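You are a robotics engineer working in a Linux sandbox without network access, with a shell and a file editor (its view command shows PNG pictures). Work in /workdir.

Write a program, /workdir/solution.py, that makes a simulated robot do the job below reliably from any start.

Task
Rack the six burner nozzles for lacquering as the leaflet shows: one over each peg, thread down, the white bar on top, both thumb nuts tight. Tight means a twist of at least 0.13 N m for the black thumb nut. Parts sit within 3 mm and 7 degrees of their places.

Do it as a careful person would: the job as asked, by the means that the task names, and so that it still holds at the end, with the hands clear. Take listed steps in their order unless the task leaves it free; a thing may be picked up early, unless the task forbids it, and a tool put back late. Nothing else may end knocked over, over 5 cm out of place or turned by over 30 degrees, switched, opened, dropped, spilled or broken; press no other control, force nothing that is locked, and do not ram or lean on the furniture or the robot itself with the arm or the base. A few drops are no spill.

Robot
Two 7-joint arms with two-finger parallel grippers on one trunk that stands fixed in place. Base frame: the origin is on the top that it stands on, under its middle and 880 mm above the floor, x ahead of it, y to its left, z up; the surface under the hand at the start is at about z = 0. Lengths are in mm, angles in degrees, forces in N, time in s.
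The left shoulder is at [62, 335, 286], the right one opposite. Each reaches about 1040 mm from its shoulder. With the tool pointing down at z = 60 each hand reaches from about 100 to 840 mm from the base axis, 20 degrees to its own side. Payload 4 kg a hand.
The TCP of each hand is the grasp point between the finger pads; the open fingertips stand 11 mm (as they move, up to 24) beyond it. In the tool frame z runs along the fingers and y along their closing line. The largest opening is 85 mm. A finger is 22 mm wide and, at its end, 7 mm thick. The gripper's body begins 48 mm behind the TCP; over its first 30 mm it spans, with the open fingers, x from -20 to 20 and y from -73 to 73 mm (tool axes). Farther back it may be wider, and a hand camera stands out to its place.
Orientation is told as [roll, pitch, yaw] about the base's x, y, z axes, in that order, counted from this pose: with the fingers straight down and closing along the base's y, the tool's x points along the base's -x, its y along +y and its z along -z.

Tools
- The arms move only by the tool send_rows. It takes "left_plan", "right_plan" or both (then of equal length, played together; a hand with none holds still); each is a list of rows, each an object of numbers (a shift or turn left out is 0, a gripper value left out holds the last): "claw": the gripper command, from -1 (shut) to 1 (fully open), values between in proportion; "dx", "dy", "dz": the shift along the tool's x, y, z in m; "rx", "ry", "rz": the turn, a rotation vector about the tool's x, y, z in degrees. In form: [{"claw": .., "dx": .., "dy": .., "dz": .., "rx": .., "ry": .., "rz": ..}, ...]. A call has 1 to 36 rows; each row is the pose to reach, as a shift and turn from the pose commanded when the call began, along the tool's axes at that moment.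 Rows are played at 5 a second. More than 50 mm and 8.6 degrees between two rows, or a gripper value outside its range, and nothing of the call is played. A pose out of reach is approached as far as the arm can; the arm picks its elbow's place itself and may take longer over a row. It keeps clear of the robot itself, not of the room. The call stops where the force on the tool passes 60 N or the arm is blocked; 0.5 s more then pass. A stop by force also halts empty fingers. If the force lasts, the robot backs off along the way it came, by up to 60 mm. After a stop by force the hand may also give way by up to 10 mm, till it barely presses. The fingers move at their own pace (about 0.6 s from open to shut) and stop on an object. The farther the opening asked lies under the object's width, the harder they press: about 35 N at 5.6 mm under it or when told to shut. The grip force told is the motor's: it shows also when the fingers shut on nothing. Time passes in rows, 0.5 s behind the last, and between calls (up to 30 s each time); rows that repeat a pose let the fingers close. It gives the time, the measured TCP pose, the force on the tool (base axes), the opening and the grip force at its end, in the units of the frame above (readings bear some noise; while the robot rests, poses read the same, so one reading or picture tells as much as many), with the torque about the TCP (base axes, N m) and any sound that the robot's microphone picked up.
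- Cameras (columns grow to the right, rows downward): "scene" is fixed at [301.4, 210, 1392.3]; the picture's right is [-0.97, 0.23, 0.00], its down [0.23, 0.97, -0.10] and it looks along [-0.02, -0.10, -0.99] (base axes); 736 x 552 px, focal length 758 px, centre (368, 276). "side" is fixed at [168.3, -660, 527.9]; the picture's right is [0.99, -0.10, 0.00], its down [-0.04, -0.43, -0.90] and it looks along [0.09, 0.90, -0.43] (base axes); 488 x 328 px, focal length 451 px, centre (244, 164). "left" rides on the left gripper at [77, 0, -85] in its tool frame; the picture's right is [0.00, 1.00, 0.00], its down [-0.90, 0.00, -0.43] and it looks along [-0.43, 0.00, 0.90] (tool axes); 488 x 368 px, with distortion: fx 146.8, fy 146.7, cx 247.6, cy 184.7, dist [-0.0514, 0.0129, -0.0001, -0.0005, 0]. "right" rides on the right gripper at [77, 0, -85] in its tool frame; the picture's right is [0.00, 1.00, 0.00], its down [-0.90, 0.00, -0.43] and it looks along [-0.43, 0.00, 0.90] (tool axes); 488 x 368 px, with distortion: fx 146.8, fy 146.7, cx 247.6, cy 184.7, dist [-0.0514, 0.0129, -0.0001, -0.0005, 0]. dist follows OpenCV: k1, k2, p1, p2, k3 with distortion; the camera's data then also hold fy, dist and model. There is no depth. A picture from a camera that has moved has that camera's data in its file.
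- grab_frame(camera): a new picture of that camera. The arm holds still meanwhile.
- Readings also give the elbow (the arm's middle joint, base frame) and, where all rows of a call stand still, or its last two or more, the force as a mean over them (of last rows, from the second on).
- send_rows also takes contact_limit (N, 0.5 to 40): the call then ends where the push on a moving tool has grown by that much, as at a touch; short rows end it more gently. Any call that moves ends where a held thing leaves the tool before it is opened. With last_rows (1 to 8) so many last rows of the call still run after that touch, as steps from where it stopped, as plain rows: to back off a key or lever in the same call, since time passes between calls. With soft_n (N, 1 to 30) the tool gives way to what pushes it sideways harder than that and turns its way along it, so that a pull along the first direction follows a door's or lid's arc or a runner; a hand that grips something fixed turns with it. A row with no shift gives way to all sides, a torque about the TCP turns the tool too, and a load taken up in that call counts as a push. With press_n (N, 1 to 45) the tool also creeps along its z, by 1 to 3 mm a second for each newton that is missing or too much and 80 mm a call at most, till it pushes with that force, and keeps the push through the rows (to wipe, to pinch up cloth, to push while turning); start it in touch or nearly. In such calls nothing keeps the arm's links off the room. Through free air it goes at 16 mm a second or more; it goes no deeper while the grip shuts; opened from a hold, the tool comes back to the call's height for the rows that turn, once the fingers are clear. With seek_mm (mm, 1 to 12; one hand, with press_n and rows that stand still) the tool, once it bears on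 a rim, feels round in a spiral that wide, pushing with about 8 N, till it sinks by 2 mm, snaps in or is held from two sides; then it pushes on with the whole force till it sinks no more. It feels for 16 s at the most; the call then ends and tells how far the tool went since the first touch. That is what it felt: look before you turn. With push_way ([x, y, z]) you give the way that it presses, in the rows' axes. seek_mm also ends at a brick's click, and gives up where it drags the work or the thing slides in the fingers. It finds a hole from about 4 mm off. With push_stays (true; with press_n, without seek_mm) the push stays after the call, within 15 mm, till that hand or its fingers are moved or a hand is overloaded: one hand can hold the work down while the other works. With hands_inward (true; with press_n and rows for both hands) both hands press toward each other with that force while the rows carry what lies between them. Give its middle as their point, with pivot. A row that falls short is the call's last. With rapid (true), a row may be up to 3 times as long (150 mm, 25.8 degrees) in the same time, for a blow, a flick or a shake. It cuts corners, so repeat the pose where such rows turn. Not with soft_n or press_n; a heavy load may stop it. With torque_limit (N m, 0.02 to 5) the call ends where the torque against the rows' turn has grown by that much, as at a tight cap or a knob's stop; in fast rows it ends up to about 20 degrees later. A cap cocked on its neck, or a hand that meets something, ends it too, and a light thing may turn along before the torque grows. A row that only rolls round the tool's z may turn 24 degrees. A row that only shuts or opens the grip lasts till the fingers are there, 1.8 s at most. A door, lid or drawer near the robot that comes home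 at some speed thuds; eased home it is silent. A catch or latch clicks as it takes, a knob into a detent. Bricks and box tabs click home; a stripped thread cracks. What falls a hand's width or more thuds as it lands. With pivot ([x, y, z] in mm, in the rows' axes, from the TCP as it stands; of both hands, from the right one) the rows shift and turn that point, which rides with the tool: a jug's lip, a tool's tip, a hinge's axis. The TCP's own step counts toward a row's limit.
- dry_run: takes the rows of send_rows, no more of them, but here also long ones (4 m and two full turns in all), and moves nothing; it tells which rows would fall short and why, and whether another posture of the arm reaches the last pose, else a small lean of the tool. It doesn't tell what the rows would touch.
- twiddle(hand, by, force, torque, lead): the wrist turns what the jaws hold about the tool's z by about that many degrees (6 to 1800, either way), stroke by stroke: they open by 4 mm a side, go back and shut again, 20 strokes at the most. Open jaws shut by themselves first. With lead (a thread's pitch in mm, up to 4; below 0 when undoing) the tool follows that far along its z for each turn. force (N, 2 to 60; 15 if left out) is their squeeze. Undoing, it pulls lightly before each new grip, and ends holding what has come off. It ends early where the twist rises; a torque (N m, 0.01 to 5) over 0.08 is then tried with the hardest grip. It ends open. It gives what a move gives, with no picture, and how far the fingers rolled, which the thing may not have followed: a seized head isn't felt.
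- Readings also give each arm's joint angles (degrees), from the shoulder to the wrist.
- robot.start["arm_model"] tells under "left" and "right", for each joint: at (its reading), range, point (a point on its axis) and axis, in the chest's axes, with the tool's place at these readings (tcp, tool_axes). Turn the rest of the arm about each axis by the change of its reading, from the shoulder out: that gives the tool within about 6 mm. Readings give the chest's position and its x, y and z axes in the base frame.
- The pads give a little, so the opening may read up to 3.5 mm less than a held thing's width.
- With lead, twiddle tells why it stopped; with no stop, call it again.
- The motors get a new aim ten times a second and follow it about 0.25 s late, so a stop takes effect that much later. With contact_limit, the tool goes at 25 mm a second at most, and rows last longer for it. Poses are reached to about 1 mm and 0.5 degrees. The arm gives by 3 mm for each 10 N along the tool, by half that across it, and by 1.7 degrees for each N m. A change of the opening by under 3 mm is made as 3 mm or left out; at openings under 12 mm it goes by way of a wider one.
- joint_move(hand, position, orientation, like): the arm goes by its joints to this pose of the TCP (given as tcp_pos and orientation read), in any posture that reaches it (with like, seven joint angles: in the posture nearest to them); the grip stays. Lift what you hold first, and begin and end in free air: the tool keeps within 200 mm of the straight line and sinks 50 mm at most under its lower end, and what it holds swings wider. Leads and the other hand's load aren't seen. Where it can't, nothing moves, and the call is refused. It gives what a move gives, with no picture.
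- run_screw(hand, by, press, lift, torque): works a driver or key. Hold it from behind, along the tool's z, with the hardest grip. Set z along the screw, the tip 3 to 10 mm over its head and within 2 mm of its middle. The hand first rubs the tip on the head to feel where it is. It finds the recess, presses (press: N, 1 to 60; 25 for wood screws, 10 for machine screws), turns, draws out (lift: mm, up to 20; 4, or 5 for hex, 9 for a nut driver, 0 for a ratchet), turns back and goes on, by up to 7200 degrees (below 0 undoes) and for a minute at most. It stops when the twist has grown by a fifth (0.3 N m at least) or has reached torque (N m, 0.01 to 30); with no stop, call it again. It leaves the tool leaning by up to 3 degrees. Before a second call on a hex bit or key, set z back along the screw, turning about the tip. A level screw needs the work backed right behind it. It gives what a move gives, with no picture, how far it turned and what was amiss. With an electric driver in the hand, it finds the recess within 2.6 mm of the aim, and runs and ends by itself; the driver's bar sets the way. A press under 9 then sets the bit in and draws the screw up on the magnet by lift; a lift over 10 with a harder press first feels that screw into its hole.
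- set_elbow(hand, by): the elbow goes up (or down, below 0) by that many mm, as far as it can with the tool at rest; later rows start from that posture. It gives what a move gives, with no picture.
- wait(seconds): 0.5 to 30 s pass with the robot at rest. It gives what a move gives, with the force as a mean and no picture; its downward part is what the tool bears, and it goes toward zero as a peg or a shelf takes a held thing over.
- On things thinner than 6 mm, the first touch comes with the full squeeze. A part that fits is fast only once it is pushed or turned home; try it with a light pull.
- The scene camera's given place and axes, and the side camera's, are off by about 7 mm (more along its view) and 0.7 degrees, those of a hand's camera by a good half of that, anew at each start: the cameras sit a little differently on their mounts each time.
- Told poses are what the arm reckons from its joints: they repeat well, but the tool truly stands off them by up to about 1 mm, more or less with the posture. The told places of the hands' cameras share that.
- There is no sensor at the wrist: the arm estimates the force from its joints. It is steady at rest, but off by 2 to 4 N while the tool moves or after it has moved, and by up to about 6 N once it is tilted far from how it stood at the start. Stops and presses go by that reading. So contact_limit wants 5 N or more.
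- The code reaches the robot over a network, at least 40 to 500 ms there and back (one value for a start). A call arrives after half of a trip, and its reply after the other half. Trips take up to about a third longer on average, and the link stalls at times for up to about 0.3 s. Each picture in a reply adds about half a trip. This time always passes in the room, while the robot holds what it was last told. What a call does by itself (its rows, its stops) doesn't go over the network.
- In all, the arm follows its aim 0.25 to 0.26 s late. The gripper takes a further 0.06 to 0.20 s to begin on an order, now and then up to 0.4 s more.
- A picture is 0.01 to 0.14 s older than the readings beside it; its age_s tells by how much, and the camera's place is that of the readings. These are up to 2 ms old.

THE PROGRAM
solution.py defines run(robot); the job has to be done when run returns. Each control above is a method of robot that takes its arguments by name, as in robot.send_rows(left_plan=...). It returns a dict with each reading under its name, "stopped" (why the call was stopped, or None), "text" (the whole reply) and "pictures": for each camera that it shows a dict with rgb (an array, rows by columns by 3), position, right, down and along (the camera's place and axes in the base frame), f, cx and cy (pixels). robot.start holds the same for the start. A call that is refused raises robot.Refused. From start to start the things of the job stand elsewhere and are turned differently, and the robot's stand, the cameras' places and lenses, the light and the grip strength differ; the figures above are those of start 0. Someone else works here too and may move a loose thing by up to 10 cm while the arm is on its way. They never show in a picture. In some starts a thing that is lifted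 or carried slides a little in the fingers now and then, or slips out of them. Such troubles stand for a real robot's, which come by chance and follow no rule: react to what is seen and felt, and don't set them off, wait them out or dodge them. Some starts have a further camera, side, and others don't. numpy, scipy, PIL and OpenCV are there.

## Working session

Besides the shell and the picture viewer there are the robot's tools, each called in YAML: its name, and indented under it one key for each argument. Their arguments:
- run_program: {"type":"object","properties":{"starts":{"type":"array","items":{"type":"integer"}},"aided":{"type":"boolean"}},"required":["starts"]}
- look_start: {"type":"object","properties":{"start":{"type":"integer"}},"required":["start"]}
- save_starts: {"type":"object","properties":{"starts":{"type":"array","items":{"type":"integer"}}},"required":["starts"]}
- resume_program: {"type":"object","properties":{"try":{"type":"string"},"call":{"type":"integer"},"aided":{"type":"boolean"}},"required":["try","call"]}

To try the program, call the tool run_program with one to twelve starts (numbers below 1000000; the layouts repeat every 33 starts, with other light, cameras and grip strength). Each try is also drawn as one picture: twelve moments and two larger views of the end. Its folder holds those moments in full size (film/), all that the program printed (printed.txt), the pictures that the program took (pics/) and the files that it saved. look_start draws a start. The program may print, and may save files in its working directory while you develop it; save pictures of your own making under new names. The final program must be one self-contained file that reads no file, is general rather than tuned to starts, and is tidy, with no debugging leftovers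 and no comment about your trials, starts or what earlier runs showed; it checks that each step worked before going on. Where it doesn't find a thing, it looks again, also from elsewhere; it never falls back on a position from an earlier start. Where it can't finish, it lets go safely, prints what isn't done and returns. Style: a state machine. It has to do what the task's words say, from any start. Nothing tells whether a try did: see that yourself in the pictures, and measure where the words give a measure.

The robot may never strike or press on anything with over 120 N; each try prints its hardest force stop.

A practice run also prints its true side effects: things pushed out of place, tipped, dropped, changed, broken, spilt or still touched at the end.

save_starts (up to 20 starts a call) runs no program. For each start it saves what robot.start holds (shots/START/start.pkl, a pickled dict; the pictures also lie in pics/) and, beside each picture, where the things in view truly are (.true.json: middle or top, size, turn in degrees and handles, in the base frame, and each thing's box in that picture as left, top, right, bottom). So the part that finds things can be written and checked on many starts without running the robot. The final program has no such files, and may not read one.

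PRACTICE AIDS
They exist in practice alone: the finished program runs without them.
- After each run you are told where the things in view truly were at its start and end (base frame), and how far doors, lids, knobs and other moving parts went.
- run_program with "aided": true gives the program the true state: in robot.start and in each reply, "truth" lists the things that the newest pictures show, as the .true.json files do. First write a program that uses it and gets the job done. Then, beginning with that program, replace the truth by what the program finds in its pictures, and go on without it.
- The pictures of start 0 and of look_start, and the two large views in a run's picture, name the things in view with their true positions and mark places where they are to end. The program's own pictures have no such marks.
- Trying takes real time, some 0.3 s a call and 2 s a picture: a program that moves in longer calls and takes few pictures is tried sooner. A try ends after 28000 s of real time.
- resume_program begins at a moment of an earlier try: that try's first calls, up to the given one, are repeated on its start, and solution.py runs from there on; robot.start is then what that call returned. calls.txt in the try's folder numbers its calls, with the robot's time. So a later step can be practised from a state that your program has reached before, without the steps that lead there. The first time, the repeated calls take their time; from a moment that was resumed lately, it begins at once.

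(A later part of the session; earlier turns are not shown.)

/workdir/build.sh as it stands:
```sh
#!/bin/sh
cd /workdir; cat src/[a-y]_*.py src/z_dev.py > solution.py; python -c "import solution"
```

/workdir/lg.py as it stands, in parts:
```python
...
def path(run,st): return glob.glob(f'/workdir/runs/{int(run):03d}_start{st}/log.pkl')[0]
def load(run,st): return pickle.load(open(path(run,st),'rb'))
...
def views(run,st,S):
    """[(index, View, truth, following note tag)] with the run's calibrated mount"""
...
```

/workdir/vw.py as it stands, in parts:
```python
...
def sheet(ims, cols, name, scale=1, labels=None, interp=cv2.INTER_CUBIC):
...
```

```bash
cd /workdir && cat src/z_dev.py ed.py lg.py mkexp.py vw.py tab2.py
```

```text
import pickle as _pickle, time as _time, traceback as _tb
_LOG = []
def note(tag, *values): _LOG.append(dict(call='note', tag=tag, values=_pickle.loads(_pickle.dumps(values))))
class _Proxy:
    def __init__(s, robot): s._r = robot; s.start = robot.start; s.Refused = robot.Refused
    def __getattr__(s, name):
        def call(**kw):
            r = getattr(s._r, name)(**kw); e = {k: v for k, v in r.items() if k != 'pictures'}
            e['pictures'] = {c: dict(p, rgb=cv2.imencode('.png', p['rgb'])[1]) for c, p in (r.get('pictures') or {}).items()}
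            _LOG.append(dict(e, call=name, kw=kw)); return r
        return call
_run = run
def run(robot):
    try: _run(_Proxy(robot))
    except Exception: print(_tb.format_exc()[-700:])
    finally: _pickle.dump(_LOG, open('log.pkl', 'wb'))
import re
def sub(f,a,b,n=1):
    p='/workdir/src/'+f+'.py'; s=open(p).read(); assert s.count(a)>=1 and (n==0 or s.count(a)==n),(s.count(a),a); open(p,'w').write(s.replace(a,b))
def setdef(f,name,new):
    """replace a function or method (by name) with new text"""
    p='/workdir/src/'+f+'.py'; L=open(p).read().split('\n')
    I=[i for i,l in enumerate(L) if re.match(r'\s*(def|class) '+name+r'\b',l)]; assert len(I)==1,(name,I); i=I[0]; ind=len(L[i])-len(L[i].lstrip()); j=i+1
    while j<len(L) and (not L[j].strip() or len(L[j])-len(L[j].lstrip())>ind): j+=1
    while not L[j-1].strip(): j-=1
    open(p,'w').write('\n'.join(L[:i]+(new.strip('\n').split('\n') if new else [])+L[j+(0 if new else 1 if ind else 2):]))
import pickle,sys,glob,numpy as np,cv2
np.set_printoptions(suppress=True,linewidth=250,precision=2)
def path(run,st): return glob.glob(f'/workdir/runs/{int(run):03d}_start{st}/log.pkl')[0]
def load(run,st): return pickle.load(open(path(run,st),'rb'))
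def starts(run): return sorted(int(p.split('start')[1].split('/')[0]) for p in glob.glob(f'/workdir/runs/{int(run):03d}_start*/log.pkl'))
def pic(e):
    p=next(iter(e['pictures'].values())); return dict(p,rgb=cv2.imdecode(p['rgb'],1))
def fmt(v):
    if isinstance(v,str): return v.replace('\n','|')
    if isinstance(v,(list,tuple)): return '('+' '.join(map(fmt,v))+')'
    if isinstance(v,np.ndarray) and v.ndim: return '['+' '.join(map(fmt,v))+']'
    if v is None or isinstance(v,(bool,np.bool_)): return str(v)
    return ('%.2f'%v if abs(v)<3 else '%.1f'%v).rstrip('0').rstrip('.')
KINDS={'burner nozzle':'nz','steel lacquering rack':'rack','white keeper bar':'bar','black thumb nut':'nut'}
def held(e,tcp):
    out=[]
    for t in e.get('truth') or []:
        if t['name'] in KINDS and (np.linalg.norm(np.array(t['centre'])-tcp)<45 or t['tilt']>3): out.append('%s%s y%d t%d'%(KINDS[t['name']],fmt(np.array(t['centre'])-tcp),t['yaw'],t['tilt']))
    return ' '.join(out)
def show(run,st,tags=None,lo=0,hi=10**9):
    tcp=None
    for i,e in enumerate(load(run,st)):
        if 'right_tcp_pos' in e: tcp=np.array(e['right_tcp_pos']); clock=e['clock']
        if not lo<=i<=hi: continue
        if e['call']=='note':
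            if not tags or any(e['tag'].startswith(t) for t in tags): print(i,'%.0fs'%clock,e['tag'],*map(fmt,e['values']))
        elif e['call']=='grab_frame':
            if (not tags or 'pic' in tags) and held(e,tcp): print(i,'  pic',held(e,tcp))
        elif e.get('stopped') and (not tags or 'stop' in tags): print(i,'  STOP',e['stopped'][:70],fmt(tcp))
if __name__=='__main__':
    a=sys.argv
    for st in (starts(a[1]) if a[2]=='all' else a[2].split(',')):
        print('==',st); show(a[1],st,a[3].split(',') if len(a)>3 and a[3] else None,*map(int,a[4:6]))
def views(run,st,S):
    """[(index, View, truth, following note tag)] with the run's calibrated mount"""
    L=load(run,st); m=[e['values'][0] for e in L if e.get('tag')=='mount']; m=m[0] if m else np.zeros(6); out=[]
    h=S.Hand.__new__(S.Hand); h.aim=np.array([0,0,0,-110.,0,0])
    for i,e in enumerate(L):
        if 'right_tcp_pos' in e: h.reply=e
        if e['call']=='grab_frame':
            h.side=e['kw']['camera']; p=pic(e); v=S.View(p,h.measured,m); v.rgb=p['rgb']; v.truth=e.get('truth') or []; v.i=i; v.width=h.width
            v.tag=L[i+1]['tag'] if i+1<len(L) and L[i+1]['call']=='note' else ''; v.note=L[i+1].get('values') if v.tag else None; out.append(v)
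    return out
def tr(v,k): return [t for t in v.truth if KINDS.get(t['name'])==k]
import sys; from lg import *
def mk(run,st,idx,code):
    """solution.py = sources + experiment main(job) with the state of a run before log index idx"""
    L=load(run,st)[:idx]; last=lambda t:[e['values'][0] for e in L if e.get('tag')==t][-1].tolist()
    src=''.join(open(f).read() for f in sorted(glob.glob('/workdir/src/[a-y]_*.py')))
    src+='\n\n'+code+f'''
def run(robot):
    job=Job(robot); job.hand.mount=np.array({last('mount')}); job.rack=np.array({last('rack')}); job.board=np.array({last('board')})
    if job.hand.aim[3]>50: job.hand.aim[3]-=360
    main(job,job.hand)
'''+open('/workdir/src/z_dev.py').read()
    open('/workdir/solution.py','w').write(src); print('call',sum(e['call']!='note' for e in L))
import cv2, numpy as np, pickle
def sheet(ims, cols, name, scale=1, labels=None, interp=cv2.INTER_CUBIC):
    ims=[cv2.resize(np.ascontiguousarray(i),None,fx=scale,fy=scale,interpolation=interp) for i in ims]
    h=max(i.shape[0] for i in ims); w=max(i.shape[1] for i in ims)
    rows=(len(ims)+cols-1)//cols
    out=np.zeros((rows*h,cols*w,3),np.uint8)
    for k,i in enumerate(ims):
        if i.ndim==2: i=np.dstack([i]*3)
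        i=np.ascontiguousarray(np.clip(i,0,255).astype(np.uint8))
        if labels is not None: cv2.putText(i,str(labels[k]),(2,12),cv2.FONT_HERSHEY_SIMPLEX,0.42,(255,255,0),1,cv2.LINE_AA)
        out[k//cols*h:k//cols*h+i.shape[0],k%cols*w:k%cols*w+i.shape[1]]=i
    cv2.imwrite(f'/workdir/v/{name}.png',out[...,::-1])
import json,pickle,numpy as np
from cam import place
np.set_printoptions(suppress=True,linewidth=200,precision=0)
def truth(i):
    th={}
    for c in ('scene','right','left','side'):
        for t in json.load(open(f'/workdir/shots/{i%33}/pics/000_{c}.true.json'))['things']: th[(t['name'],tuple(t['centre']))]=t
    return lambda n:[t for k,t in sorted(th.items()) if k[0]==n]
def rel(t,p):
    a=np.radians(t['yaw']); d=np.array(p[:2])-t['centre'][:2]; return np.array([d@[np.cos(a),np.sin(a)],d@[-np.sin(a),np.cos(a)]])
if __name__=='__main__':
  NZ=[];NR=[]
  for i in range(33):
    g=truth(i); c=g('cleaner lid')[0]; b=g('white keeper bar')[0]; r=g('steel lacquering rack')[0]
    dist=lambda p:np.linalg.norm(np.maximum(abs(rel(c,p))-[132.5,82.5],0))
    st=place([*r['centre'][:2],r['yaw']],[[-78,0,0],[78,0,0]])
    corner=place([*c['centre'][:2],c['yaw']],[132.5,-82.5,0])
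    NZ+=[rel(b,t['centre']) for t in g('burner nozzle')]; NR+=[rel(r,t['centre']) for t in g('burner nozzle')]
    print(i,'nut-cl',np.array([dist(t['centre']) for t in g('black thumb nut')]),'stud-cl %.0f'%dist(st[0]),'corner',rel(b,corner),c['yaw']+90-b['yaw'],'rack',rel(b,r['centre']),r['yaw']+90-b['yaw'],'stud-Lbase %.0f'%np.linalg.norm(st[0,:2]-[60,330]),'reach',np.array([np.linalg.norm(np.array(p[:2])-[60,-330]) for p in [st[0],b['centre']]+[t['centre'] for t in g('black thumb nut')]]),*[(rel(b,t['centre']),t['size']) for t in g('nozzle rack leaflet')])
  print(np.min(NZ,0),np.max(NZ,0))
```

View /workdir/start0/pics/000_scene.png

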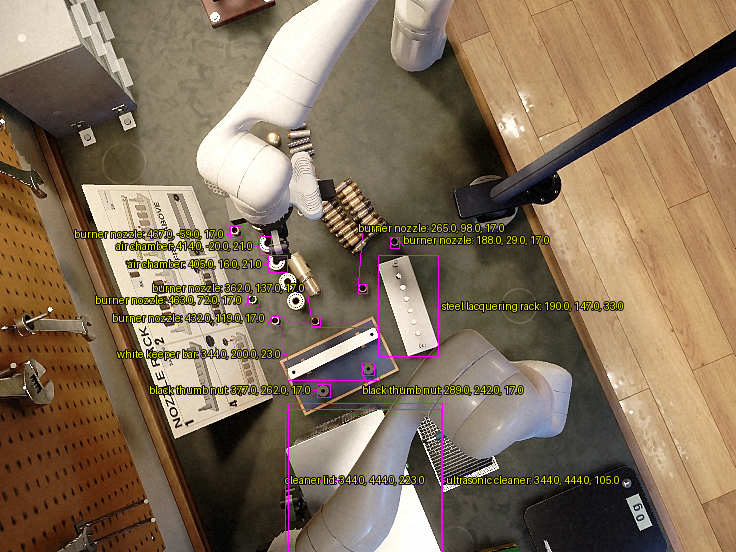

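```bash
cd /workdir && ls runs | tail -40 && ls runs/014_start8 runs/014_start8/film && python lg.py 14 6 | head -120; python - <<'E'
import json
d=json.load(open('/workdir/shots/0/pics/000_scene.true.json'))
for t in d['things']: print(t['name'],t['centre'],t['size'],t.get('yaw'))
E
```

```text
003_start0
004_start0
005_start0
006_start0
006_start14
006_start26
007_start0
008_start0
009_start0
010_start0
011_start0
012_start17
012_start18
012_start29
012_start9
013_start1
013_start2
013_start3
013_start4
013_start5
013_start6
014_start10
014_start11
014_start12
014_start13
014_start14
014_start15
014_start16
014_start19
014_start20
014_start6
014_start7
014_start8
015_start8
016_start10
runs/014_start8:
calls.txt
film
film.png
log.pkl
pics
printed.txt
solution.py

runs/014_start8/film:
00_0s.png
01_7s.png
02_15s.png
03_26s.png
04_32s.png
05_37s.png
06_43s.png
07_48s.png
08_54s.png
09_66s.png
10_71s.png
11_73s.png
== 6
6 14s find rack 0.79 [204.1 79.4 -90]
7 14s find board 0.81 [360.1 129.4 0]
35 44s mount [0.34 3.2 3.7 0.3 -0.13 0.53]
39 51s board [362.9 126.2 0]
43 54s rack [205.6 77.8 -89.8] 0.97 -0.59
44 54s nozzles ([336.9 36.2 2.02] [445.9 -80.8 1.91] [276.9 44.2 1.83] [283.9 -39.8 1.79] [429.9 -164.8 1.42] [109.9 58.2 1.36] [369.9 -16.8 0.9] [375.9 -96.8 0.85] [376.9 -176.8 0.8] [370.9 -54.8 0.8] [378.9 -133.8 0.68] [334.9 -216.8 0.57] [245.9 -249.8 0.46])
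48 59s hover [336.9 36.2] [0.29 -0.08] 2.47 -89.8 0
52   pic nz[-0.1 0.5 -27.2] y74 t0
53 65s grip 15.6 [-0.34 0.12 10.2] 1.15
57   pic nz[1.2 0.6 -27] y74 t0
58 70s rack [205.8 77.9 -89.8] 0.91 -0.58
62   pic nz[0.1 0.2 -27] y74 t0
63 74s over 15.6 [-0.87 -0.07 0] 1.5
65 78s in [-0.01 0.43 55.1 -0.34 -0.1 -0.1] [1.7 -2.1 1.8]
71 84s hover [445.9 -80.8] [0.46 -0.07] 2.17 -164.8 0
75   pic nz[1.4 0.8 -26.9] y-179 t0
76 90s grip 15.6 [1.14 3.4 9.9] 0.66
80   pic nz[0.6 1.5 -26.7] y-104 t0
81 97s rack [205.7 77.8 -89.8] 0.85 -0.57
85   pic nz[0 1.4 -26.9] y-104 t0
86 101s over 15.6 [-1.24 -3.7 0.01] 1.47
88 105s in [0.25 0.47 54.8 -0.23 -0.1 0] [1.3 -0.4 2.5]
94 110s hover [276.9 44.2] [0.17 -0.01] 2.3 -89.8 0
98   pic nz[0.3 0.8 -27.1] y-35 t1
99 116s grip 16 [0.2 -0.12 10.1] 1.79
103   pic nz[0 0.7 -27] y-35 t1
104 121s rack [205.5 78.2 -89.7] 0.9 -0.57
108   pic nz[0.3 1.3 -27.3] y-35 t1
109 125s over 16 [-0.14 -0.12 0] 1.58
111 129s in [0.04 0 55.2 -0.17 -0.1 -0] [1.8 1.7 1.4]
117 134s hover [283.9 -39.8] [0.17 -0.27] 2.52 -89.7 0
121   pic nz[0.1 -0.6 -27.2] y0 t0
122 141s grip 15.6 [-0.89 -0.19 10.2] 1.29
126   pic nz[0.1 -0.7 -27.6] y0 t0
127 145s rack [205.4 77.9 -89.7] 0.86 -0.57
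131   pic nz[0.1 -0.1 -27.6] y0 t0
132 149s over 15.6 [-0.07 0.01 0] 1.33
134 154s in [0.19 0.14 55.3 -0.27 -0.1 0] [1.2 1 2.4]
140 160s hover [429.9 -164.8] [-0.59 0.75] 2.63 -89.7 0
144   pic nz[0.1 0.8 -27.5] y17 t0
145 166s grip 15.6 [0.52 -0 10.5] 2.3
149   pic nz[1 1.3 -28.1] y17 t0
150 171s rack [205.5 77.7 -89.7] 0.84 -0.56
154   pic nz[0.3 1.5 -27.3] y17 t0
155 176s over 15.6 [-0.55 0.39 0] 1.29
157 180s in [0.56 0.38 55.6 -0.06 0.1 -0.1] [1.4 1.8 2.5]
163 185s hover [109.9 58.2] [0.53 0.03] 2.14 -89.7 0.99
167   pic nz[-0.2 0.7 -27.1] y12 t0
168 191s grip 15.6 [0.06 -0.14 10.1] 2
172   pic nz[0.3 0.9 -27.4] y12 t0
173 196s rack [205.4 78.2 -89.7] 0.91 -0.55
177   pic nz[-0.2 0.7 -27.6] y12 t0
178 200s over 15.6 [-0.66 0.02 -0] 1.25
180 205s in [-0.06 -0.3 55 -0.06 0 0] [1.1 0.9 2.6]
186 210s bar 1 [361.7 101.7 -0.62] 1 0.18
192   pic bar[0.4 -0.2 -18.7] y-1 t0
193 219s bar grip 19.9 [77.2 -0.28 15 -78.7 -0.46 14.4] ((3.6 0.05) (3.2 0.12))
197   pic bar[0.6 0.3 -18.8] y0 t0
198 224s rack [205.5 78.4 -89.7] 0.9 -0.42
202   pic bar[-0.2 0.1 -18.3] y-89 t0
203 230s bar over 19.9 [-0.92 0.59 0 -0.79 0.73 0]
205 235s bar in [-0.15 0.5 67 0.04 0.1 -0.1] [2.1 -0.5 4.2]
211 241s rack [205.4 77.7 -89.7] 0.88 -0.6
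215 244s nut [317.1 155.2 25] 1.26
219   pic nut[1 4.1 -43.4] y89 t0
220 252s nut hover [0.21 1.14 0] 0.79
223   pic nut[0.3 3.7 -22.1] y89 t0
224 256s nut grip 22 [0.57 0 14.4] [-0.62 0.46 14.7] 0.54
228   pic nut[1.2 -2.1 -21.9] y90 t14
229 261s rack [204.9 77.9 -89.8] 0.94 -0.64
233   pic nut[0.5 3.2 -22.2] y90 t0
234 266s nut over 22 [0.39 0.35 14.4] 1.69
235   STOP stopped in row 12 (right hand): the force on the tool changed by as mu [204.8 -3.2 88.1]
236 270s nut on [-0.32 -0.17 -8 0.08 0 -0.18] [-0.1 1.2 0.9]
241   pic nut[-0.3 0.2 -38.5] y90 t0
242 275s nut height [204.1 0.7 74] 1.18
245 336s twiddle 720 5 [-0.62 0.9 86.8 0.33 -0.2 0.34]
248 394s twiddle 1440 5 [-0.52 0.7 85.3 0.43 0.36 0.56]
251 452s twiddle 2160 5 [-0.42 0.6 82.7 0.14 0.88 0.86]
253   STOP the twist at the wrist rose to the torque asked for [204.8 -0.3 81.3]
254 481s twiddle 2358 3 [-0.32 -0.2 81.3 13 1.44 0.66]
261 487s rack [204.1 78 -90.1] 1 -0.57
265 494s nut [407.7 154.5 25] 2.17
269   pic nut[-0.4 4.1 -43.3] y89 t0
270 502s nut hover [-0.2 0.96 0] 0.3
273   pic nut[0.3 4.1 -21.2] y89 t0
274 506s nut grip 22 [-0.23 0 13.7] [-1.4 0.26 14] 0.14
278   pic nut[-0.4 -0.4 -20.6] y89 t14
279 512s rack [204.3 78.4 -90] 0.9 -0.55
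283   pic nut[0.7 4.1 -20.5] y89 t0
284 516s nut over 22 [-1.59 0.29 14] 1.43
285   STOP stopped in row 12 (right hand): the force on the tool changed by as mu [205 153.2 92.6]
286 520s nut on [0.62 0.36 -2.61 -0.18 0.1 0.15] [0.8 1.3 1.5]
291   pic nut[0.3 -0.8 -39] y88 t0
292 525s nut height [204.2 157 74] 1.38
295 585s twiddle 720 5 [0.92 0.13 85.6 0.04 -0.15 0.26]
298 649s twiddle 1440 5 [1.42 0.43 85.1 0.84 0.02 0.94]
300   STOP the twist at the wrist rose to the torque asked for [206.7 156.5 83]
301 722s twiddle 2051 6 [2.32 0.13 83 80.3 -0.03 0.95]
304   pic nut[-0.6 0.9 -44.4] y174 t0
308 727s rack [205 77.8 -90.5] 0.94 -0.51
312 731s nut height [203.1 2.3 68] 0.38
314   STOP the twist at the wrist rose to the torque asked for [205 0.1 81.8]
315 746s twiddle 0 2 [0.63 0.3 81.8 -0.54 -0.04 -0.14]
321   pic nut[0.3 1 -43.7] y174 t0
322 751s nut height [204.6 158.5 68] 0.72
324   STOP the twist at the wrist rose to the torque asked for [205.7 156.5 82.1]
325 766s twiddle 2 2 [0.07 0.71 82.1 -6.8 0.3 -0.2]
328   pic nut[0.7 0.6 -43.9] y169 t0
332 771s nut height [203.2 2.77 68] 0.33
334   STOP the twist at the wrist rose to the torque asked for [204.9 -0.3 81.6]
335 785s twiddle 1 2 [0.53 -0.1 81.6 -1.74 0.22 0.23]
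341   pic nut[0.4 1 -43] y169 t0
342 791s nut height [204.1 158.7 68] 0.85
344   STOP the twist at the wrist rose to the torque asked for [206 155.7 82.3]
345 806s twiddle 2 2 [0.37 -0.09 82.3 -6.6 -0.13 0.05]
348   pic nut[0 1.6 -43.9] y168 t0
352 811s rack [204.8 78.1 -90.4] 0.81 -0.55
steel lacquering rack [190.0, 147.0, 33.0] [178.0, 60.0, 66.0] -85.0
burner nozzle [362.0, 137.0, 17.0] [16.0, 16.0, 34.0] -60.0
burner nozzle [265.0, 98.0, 17.0] [16.0, 16.0, 34.0] 28.0
burner nozzle [432.0, 119.0, 17.0] [16.0, 16.0, 34.0] 54.0
burner nozzle [188.0, 29.0, 17.0] [16.0, 16.0, 34.0] -164.0
burner nozzle [463.0, 72.0, 17.0] [16.0, 16.0, 34.0] 91.0
burner nozzle [467.0, -59.0, 17.0] [16.0, 16.0, 34.0] 122.0
white keeper bar [344.0, 200.0, 23.0] [176.0, 20.0, 8.0] 12.0
black thumb nut [289.0, 242.0, 17.0] [22.0, 22.0, 16.0] 102.0
black thumb nut [377.0, 262.0, 17.0] [22.0, 22.0, 16.0] 102.0
cleaner lid [344.0, 444.0, 223.0] [262.0, 162.0, 31.0] -81.0
ultrasonic cleaner [344.0, 444.0, 105.0] [265.0, 165.0, 210.0] -81.0
ultrasonic cleaner plug [632.0, 531.0, 170.0] [36.0, 40.0, 43.0] -81.0
air chamber [414.0, -20.0, 21.0] [30.0, 30.0, 42.0] -26.0
air chamber [405.0, 16.0, 21.0] [30.0, 30.0, 42.0] 11.0
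domed cap [383.0, -92.0, 26.0] [28.0, 28.0, 51.0] -81.0
```

```bash
cd /workdir && ls -t v | head -60; ls runs/003_start0/pics runs/004_start0/pics | head -30; ls runs | head
```

```text
a.png
b.png
x0.npy
all.txt
sc2.png
sc1.png
sc0.png
003_start0
004_start0
005_start0
006_start0
006_start14
006_start26
007_start0
008_start0
009_start0
010_start0ls: cannot access 'runs/003_start0/pics': No such file or directory
ls: cannot access 'runs/004_start0/pics': No such file or directory
```

```bash
cd /workdir && cat > lf.py <<'E'
import sys,importlib,numpy as np,cv2
sys.path.insert(0,'.')
import os; os.system('./build.sh')
import solution as S, lg
from vw import sheet
V=lg.views(14,6,S)
ims=[]
for v in V[1:4]:
    ims.append(v.rgb)
    print(v.tool)
sheet(ims,2,'a',1.8)
E
python lf.py; ls pics | head; ls runs/006_start0 runs/006_start0/*|head -40
```

```text
[ 338.4   70.5  139.9 -199.9    0.     0. ]
[ 333.6   -71.4   115.5  -171.8     0.03   -0.2 ]
[ 347.8  -211.    140.4  -143.8     0.06   -0.08]
runs/006_start0/calls.txt
runs/006_start0/film.png
runs/006_start0/log.pkl
runs/006_start0/printed.txt
runs/006_start0/solution.py

runs/006_start0:
calls.txt
film
film.png
log.pkl
pics
printed.txt
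solution.py

runs/006_start0/film:
00_0s.png
01_5s.png
02_6s.png
03_12s.png
04_18s.png
05_24s.png
06_37s.png
07_44s.png
08_53s.png
09_58s.png
10_64s.png
11_68s.png

runs/006_start0/pics:
000_left.json
000_left.png
000_right.json
000_right.png
000_scene.json
000_scene.png
000_side.json
000_side.png
005_right.json
005_right.png
```

View /workdir/v/a.png

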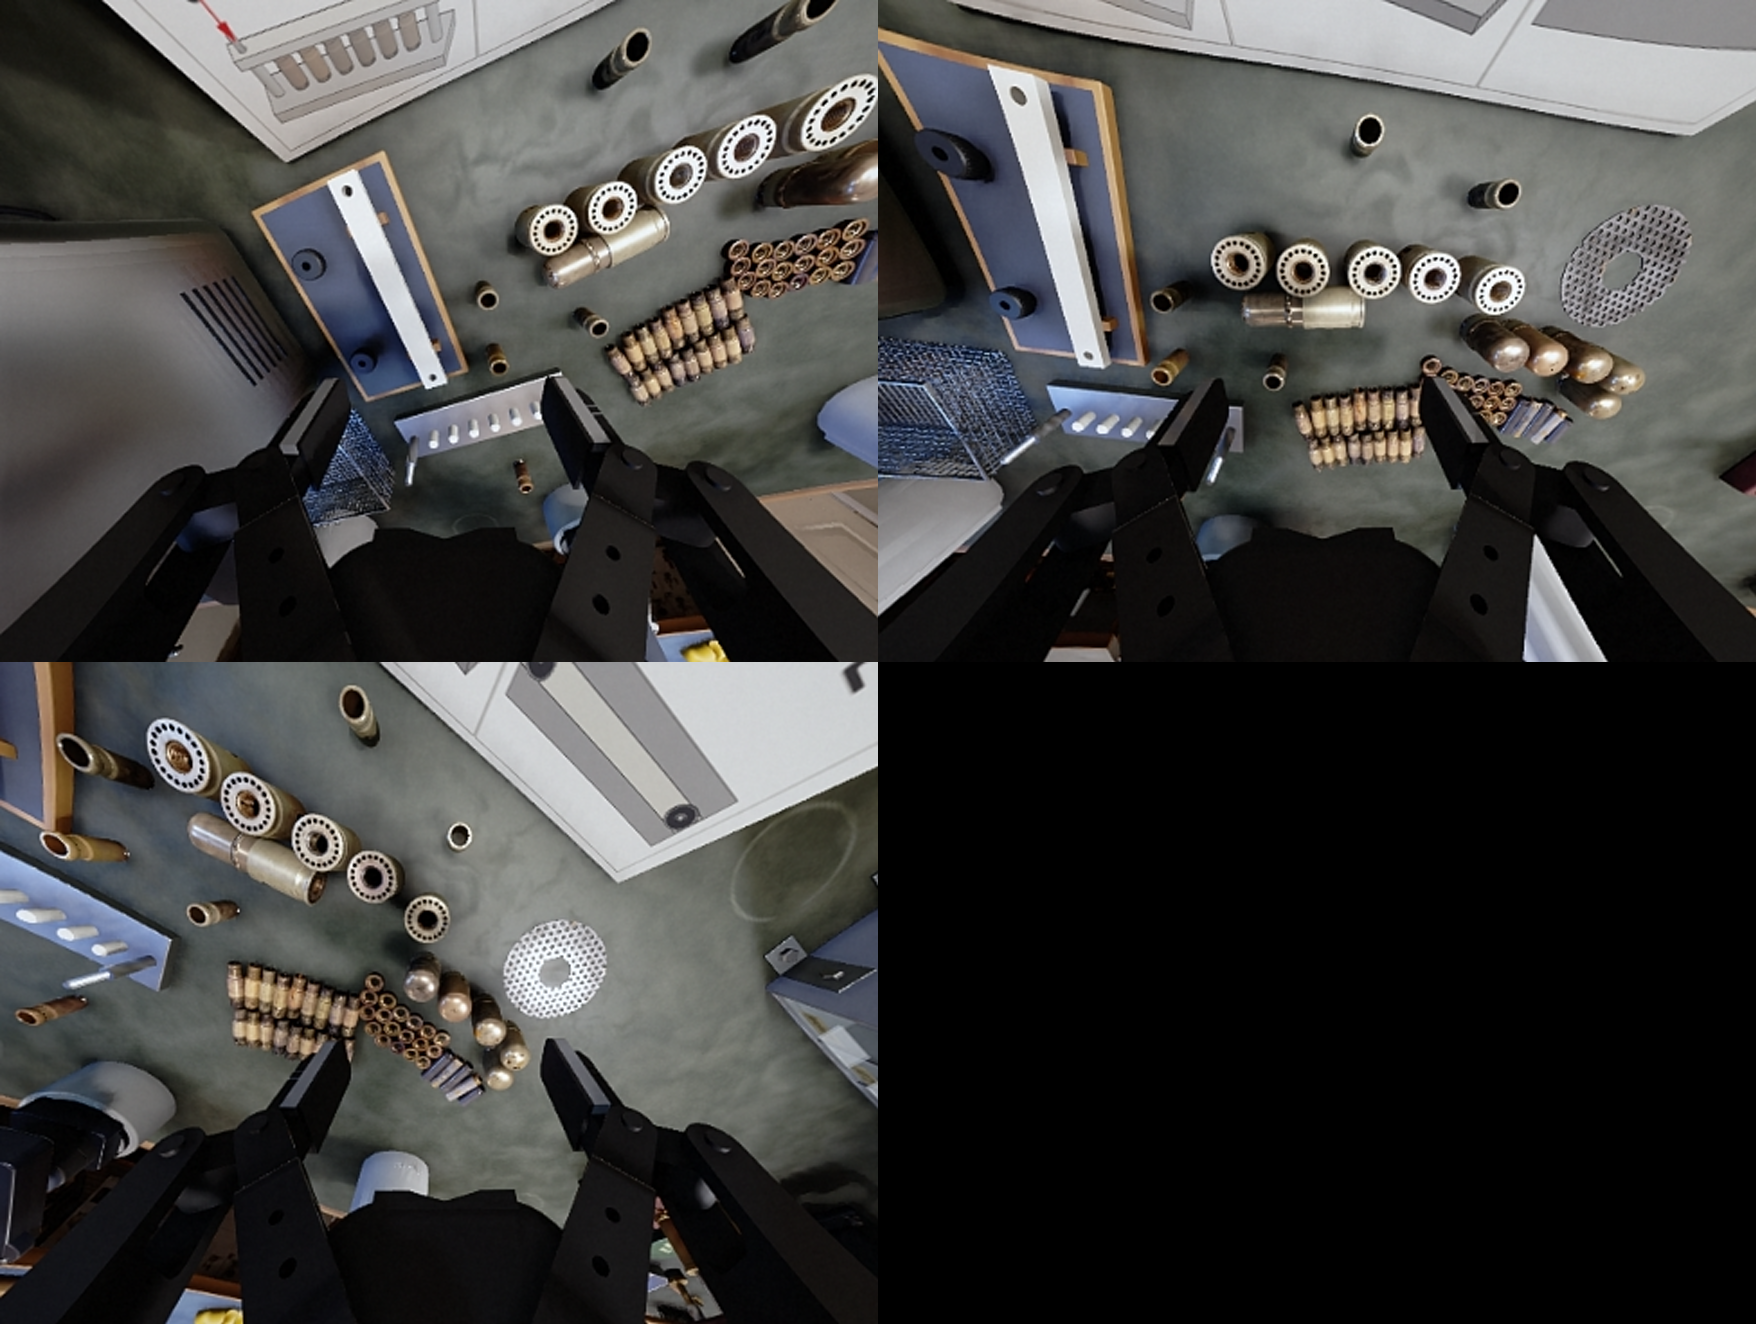

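```bash
cd /workdir && python - <<'E'
import pickle,numpy as np,cv2,json
from vw import sheet
import lg, solution as S
# look for any picture with the leaflet in it
for run,st in ((3,0),(4,0),(5,0)):
    import os; print(run, os.listdir(f'runs/{run:03d}_start{st}'))
print(os.listdir('pics')[:20])
ims=[]
for i in (0,3,5,7):
    im=cv2.imread(f'shots/{i}/pics/000_scene.png')[...,::-1]
    ims.append(np.rot90(im[100:500,0:300],-1))
sheet(ims,2,'a',2.2)
E
```

```text
3 ['calls.txt', 'solution.py', 'printed.txt', 'log.pkl', 'film.png']
4 ['calls.txt', 'solution.py', 'printed.txt', 'log.pkl', 'film.png']
5 ['film', 'calls.txt', 'solution.py', 'printed.txt', 'pics', 'log.pkl', 'film.png']
[]
```

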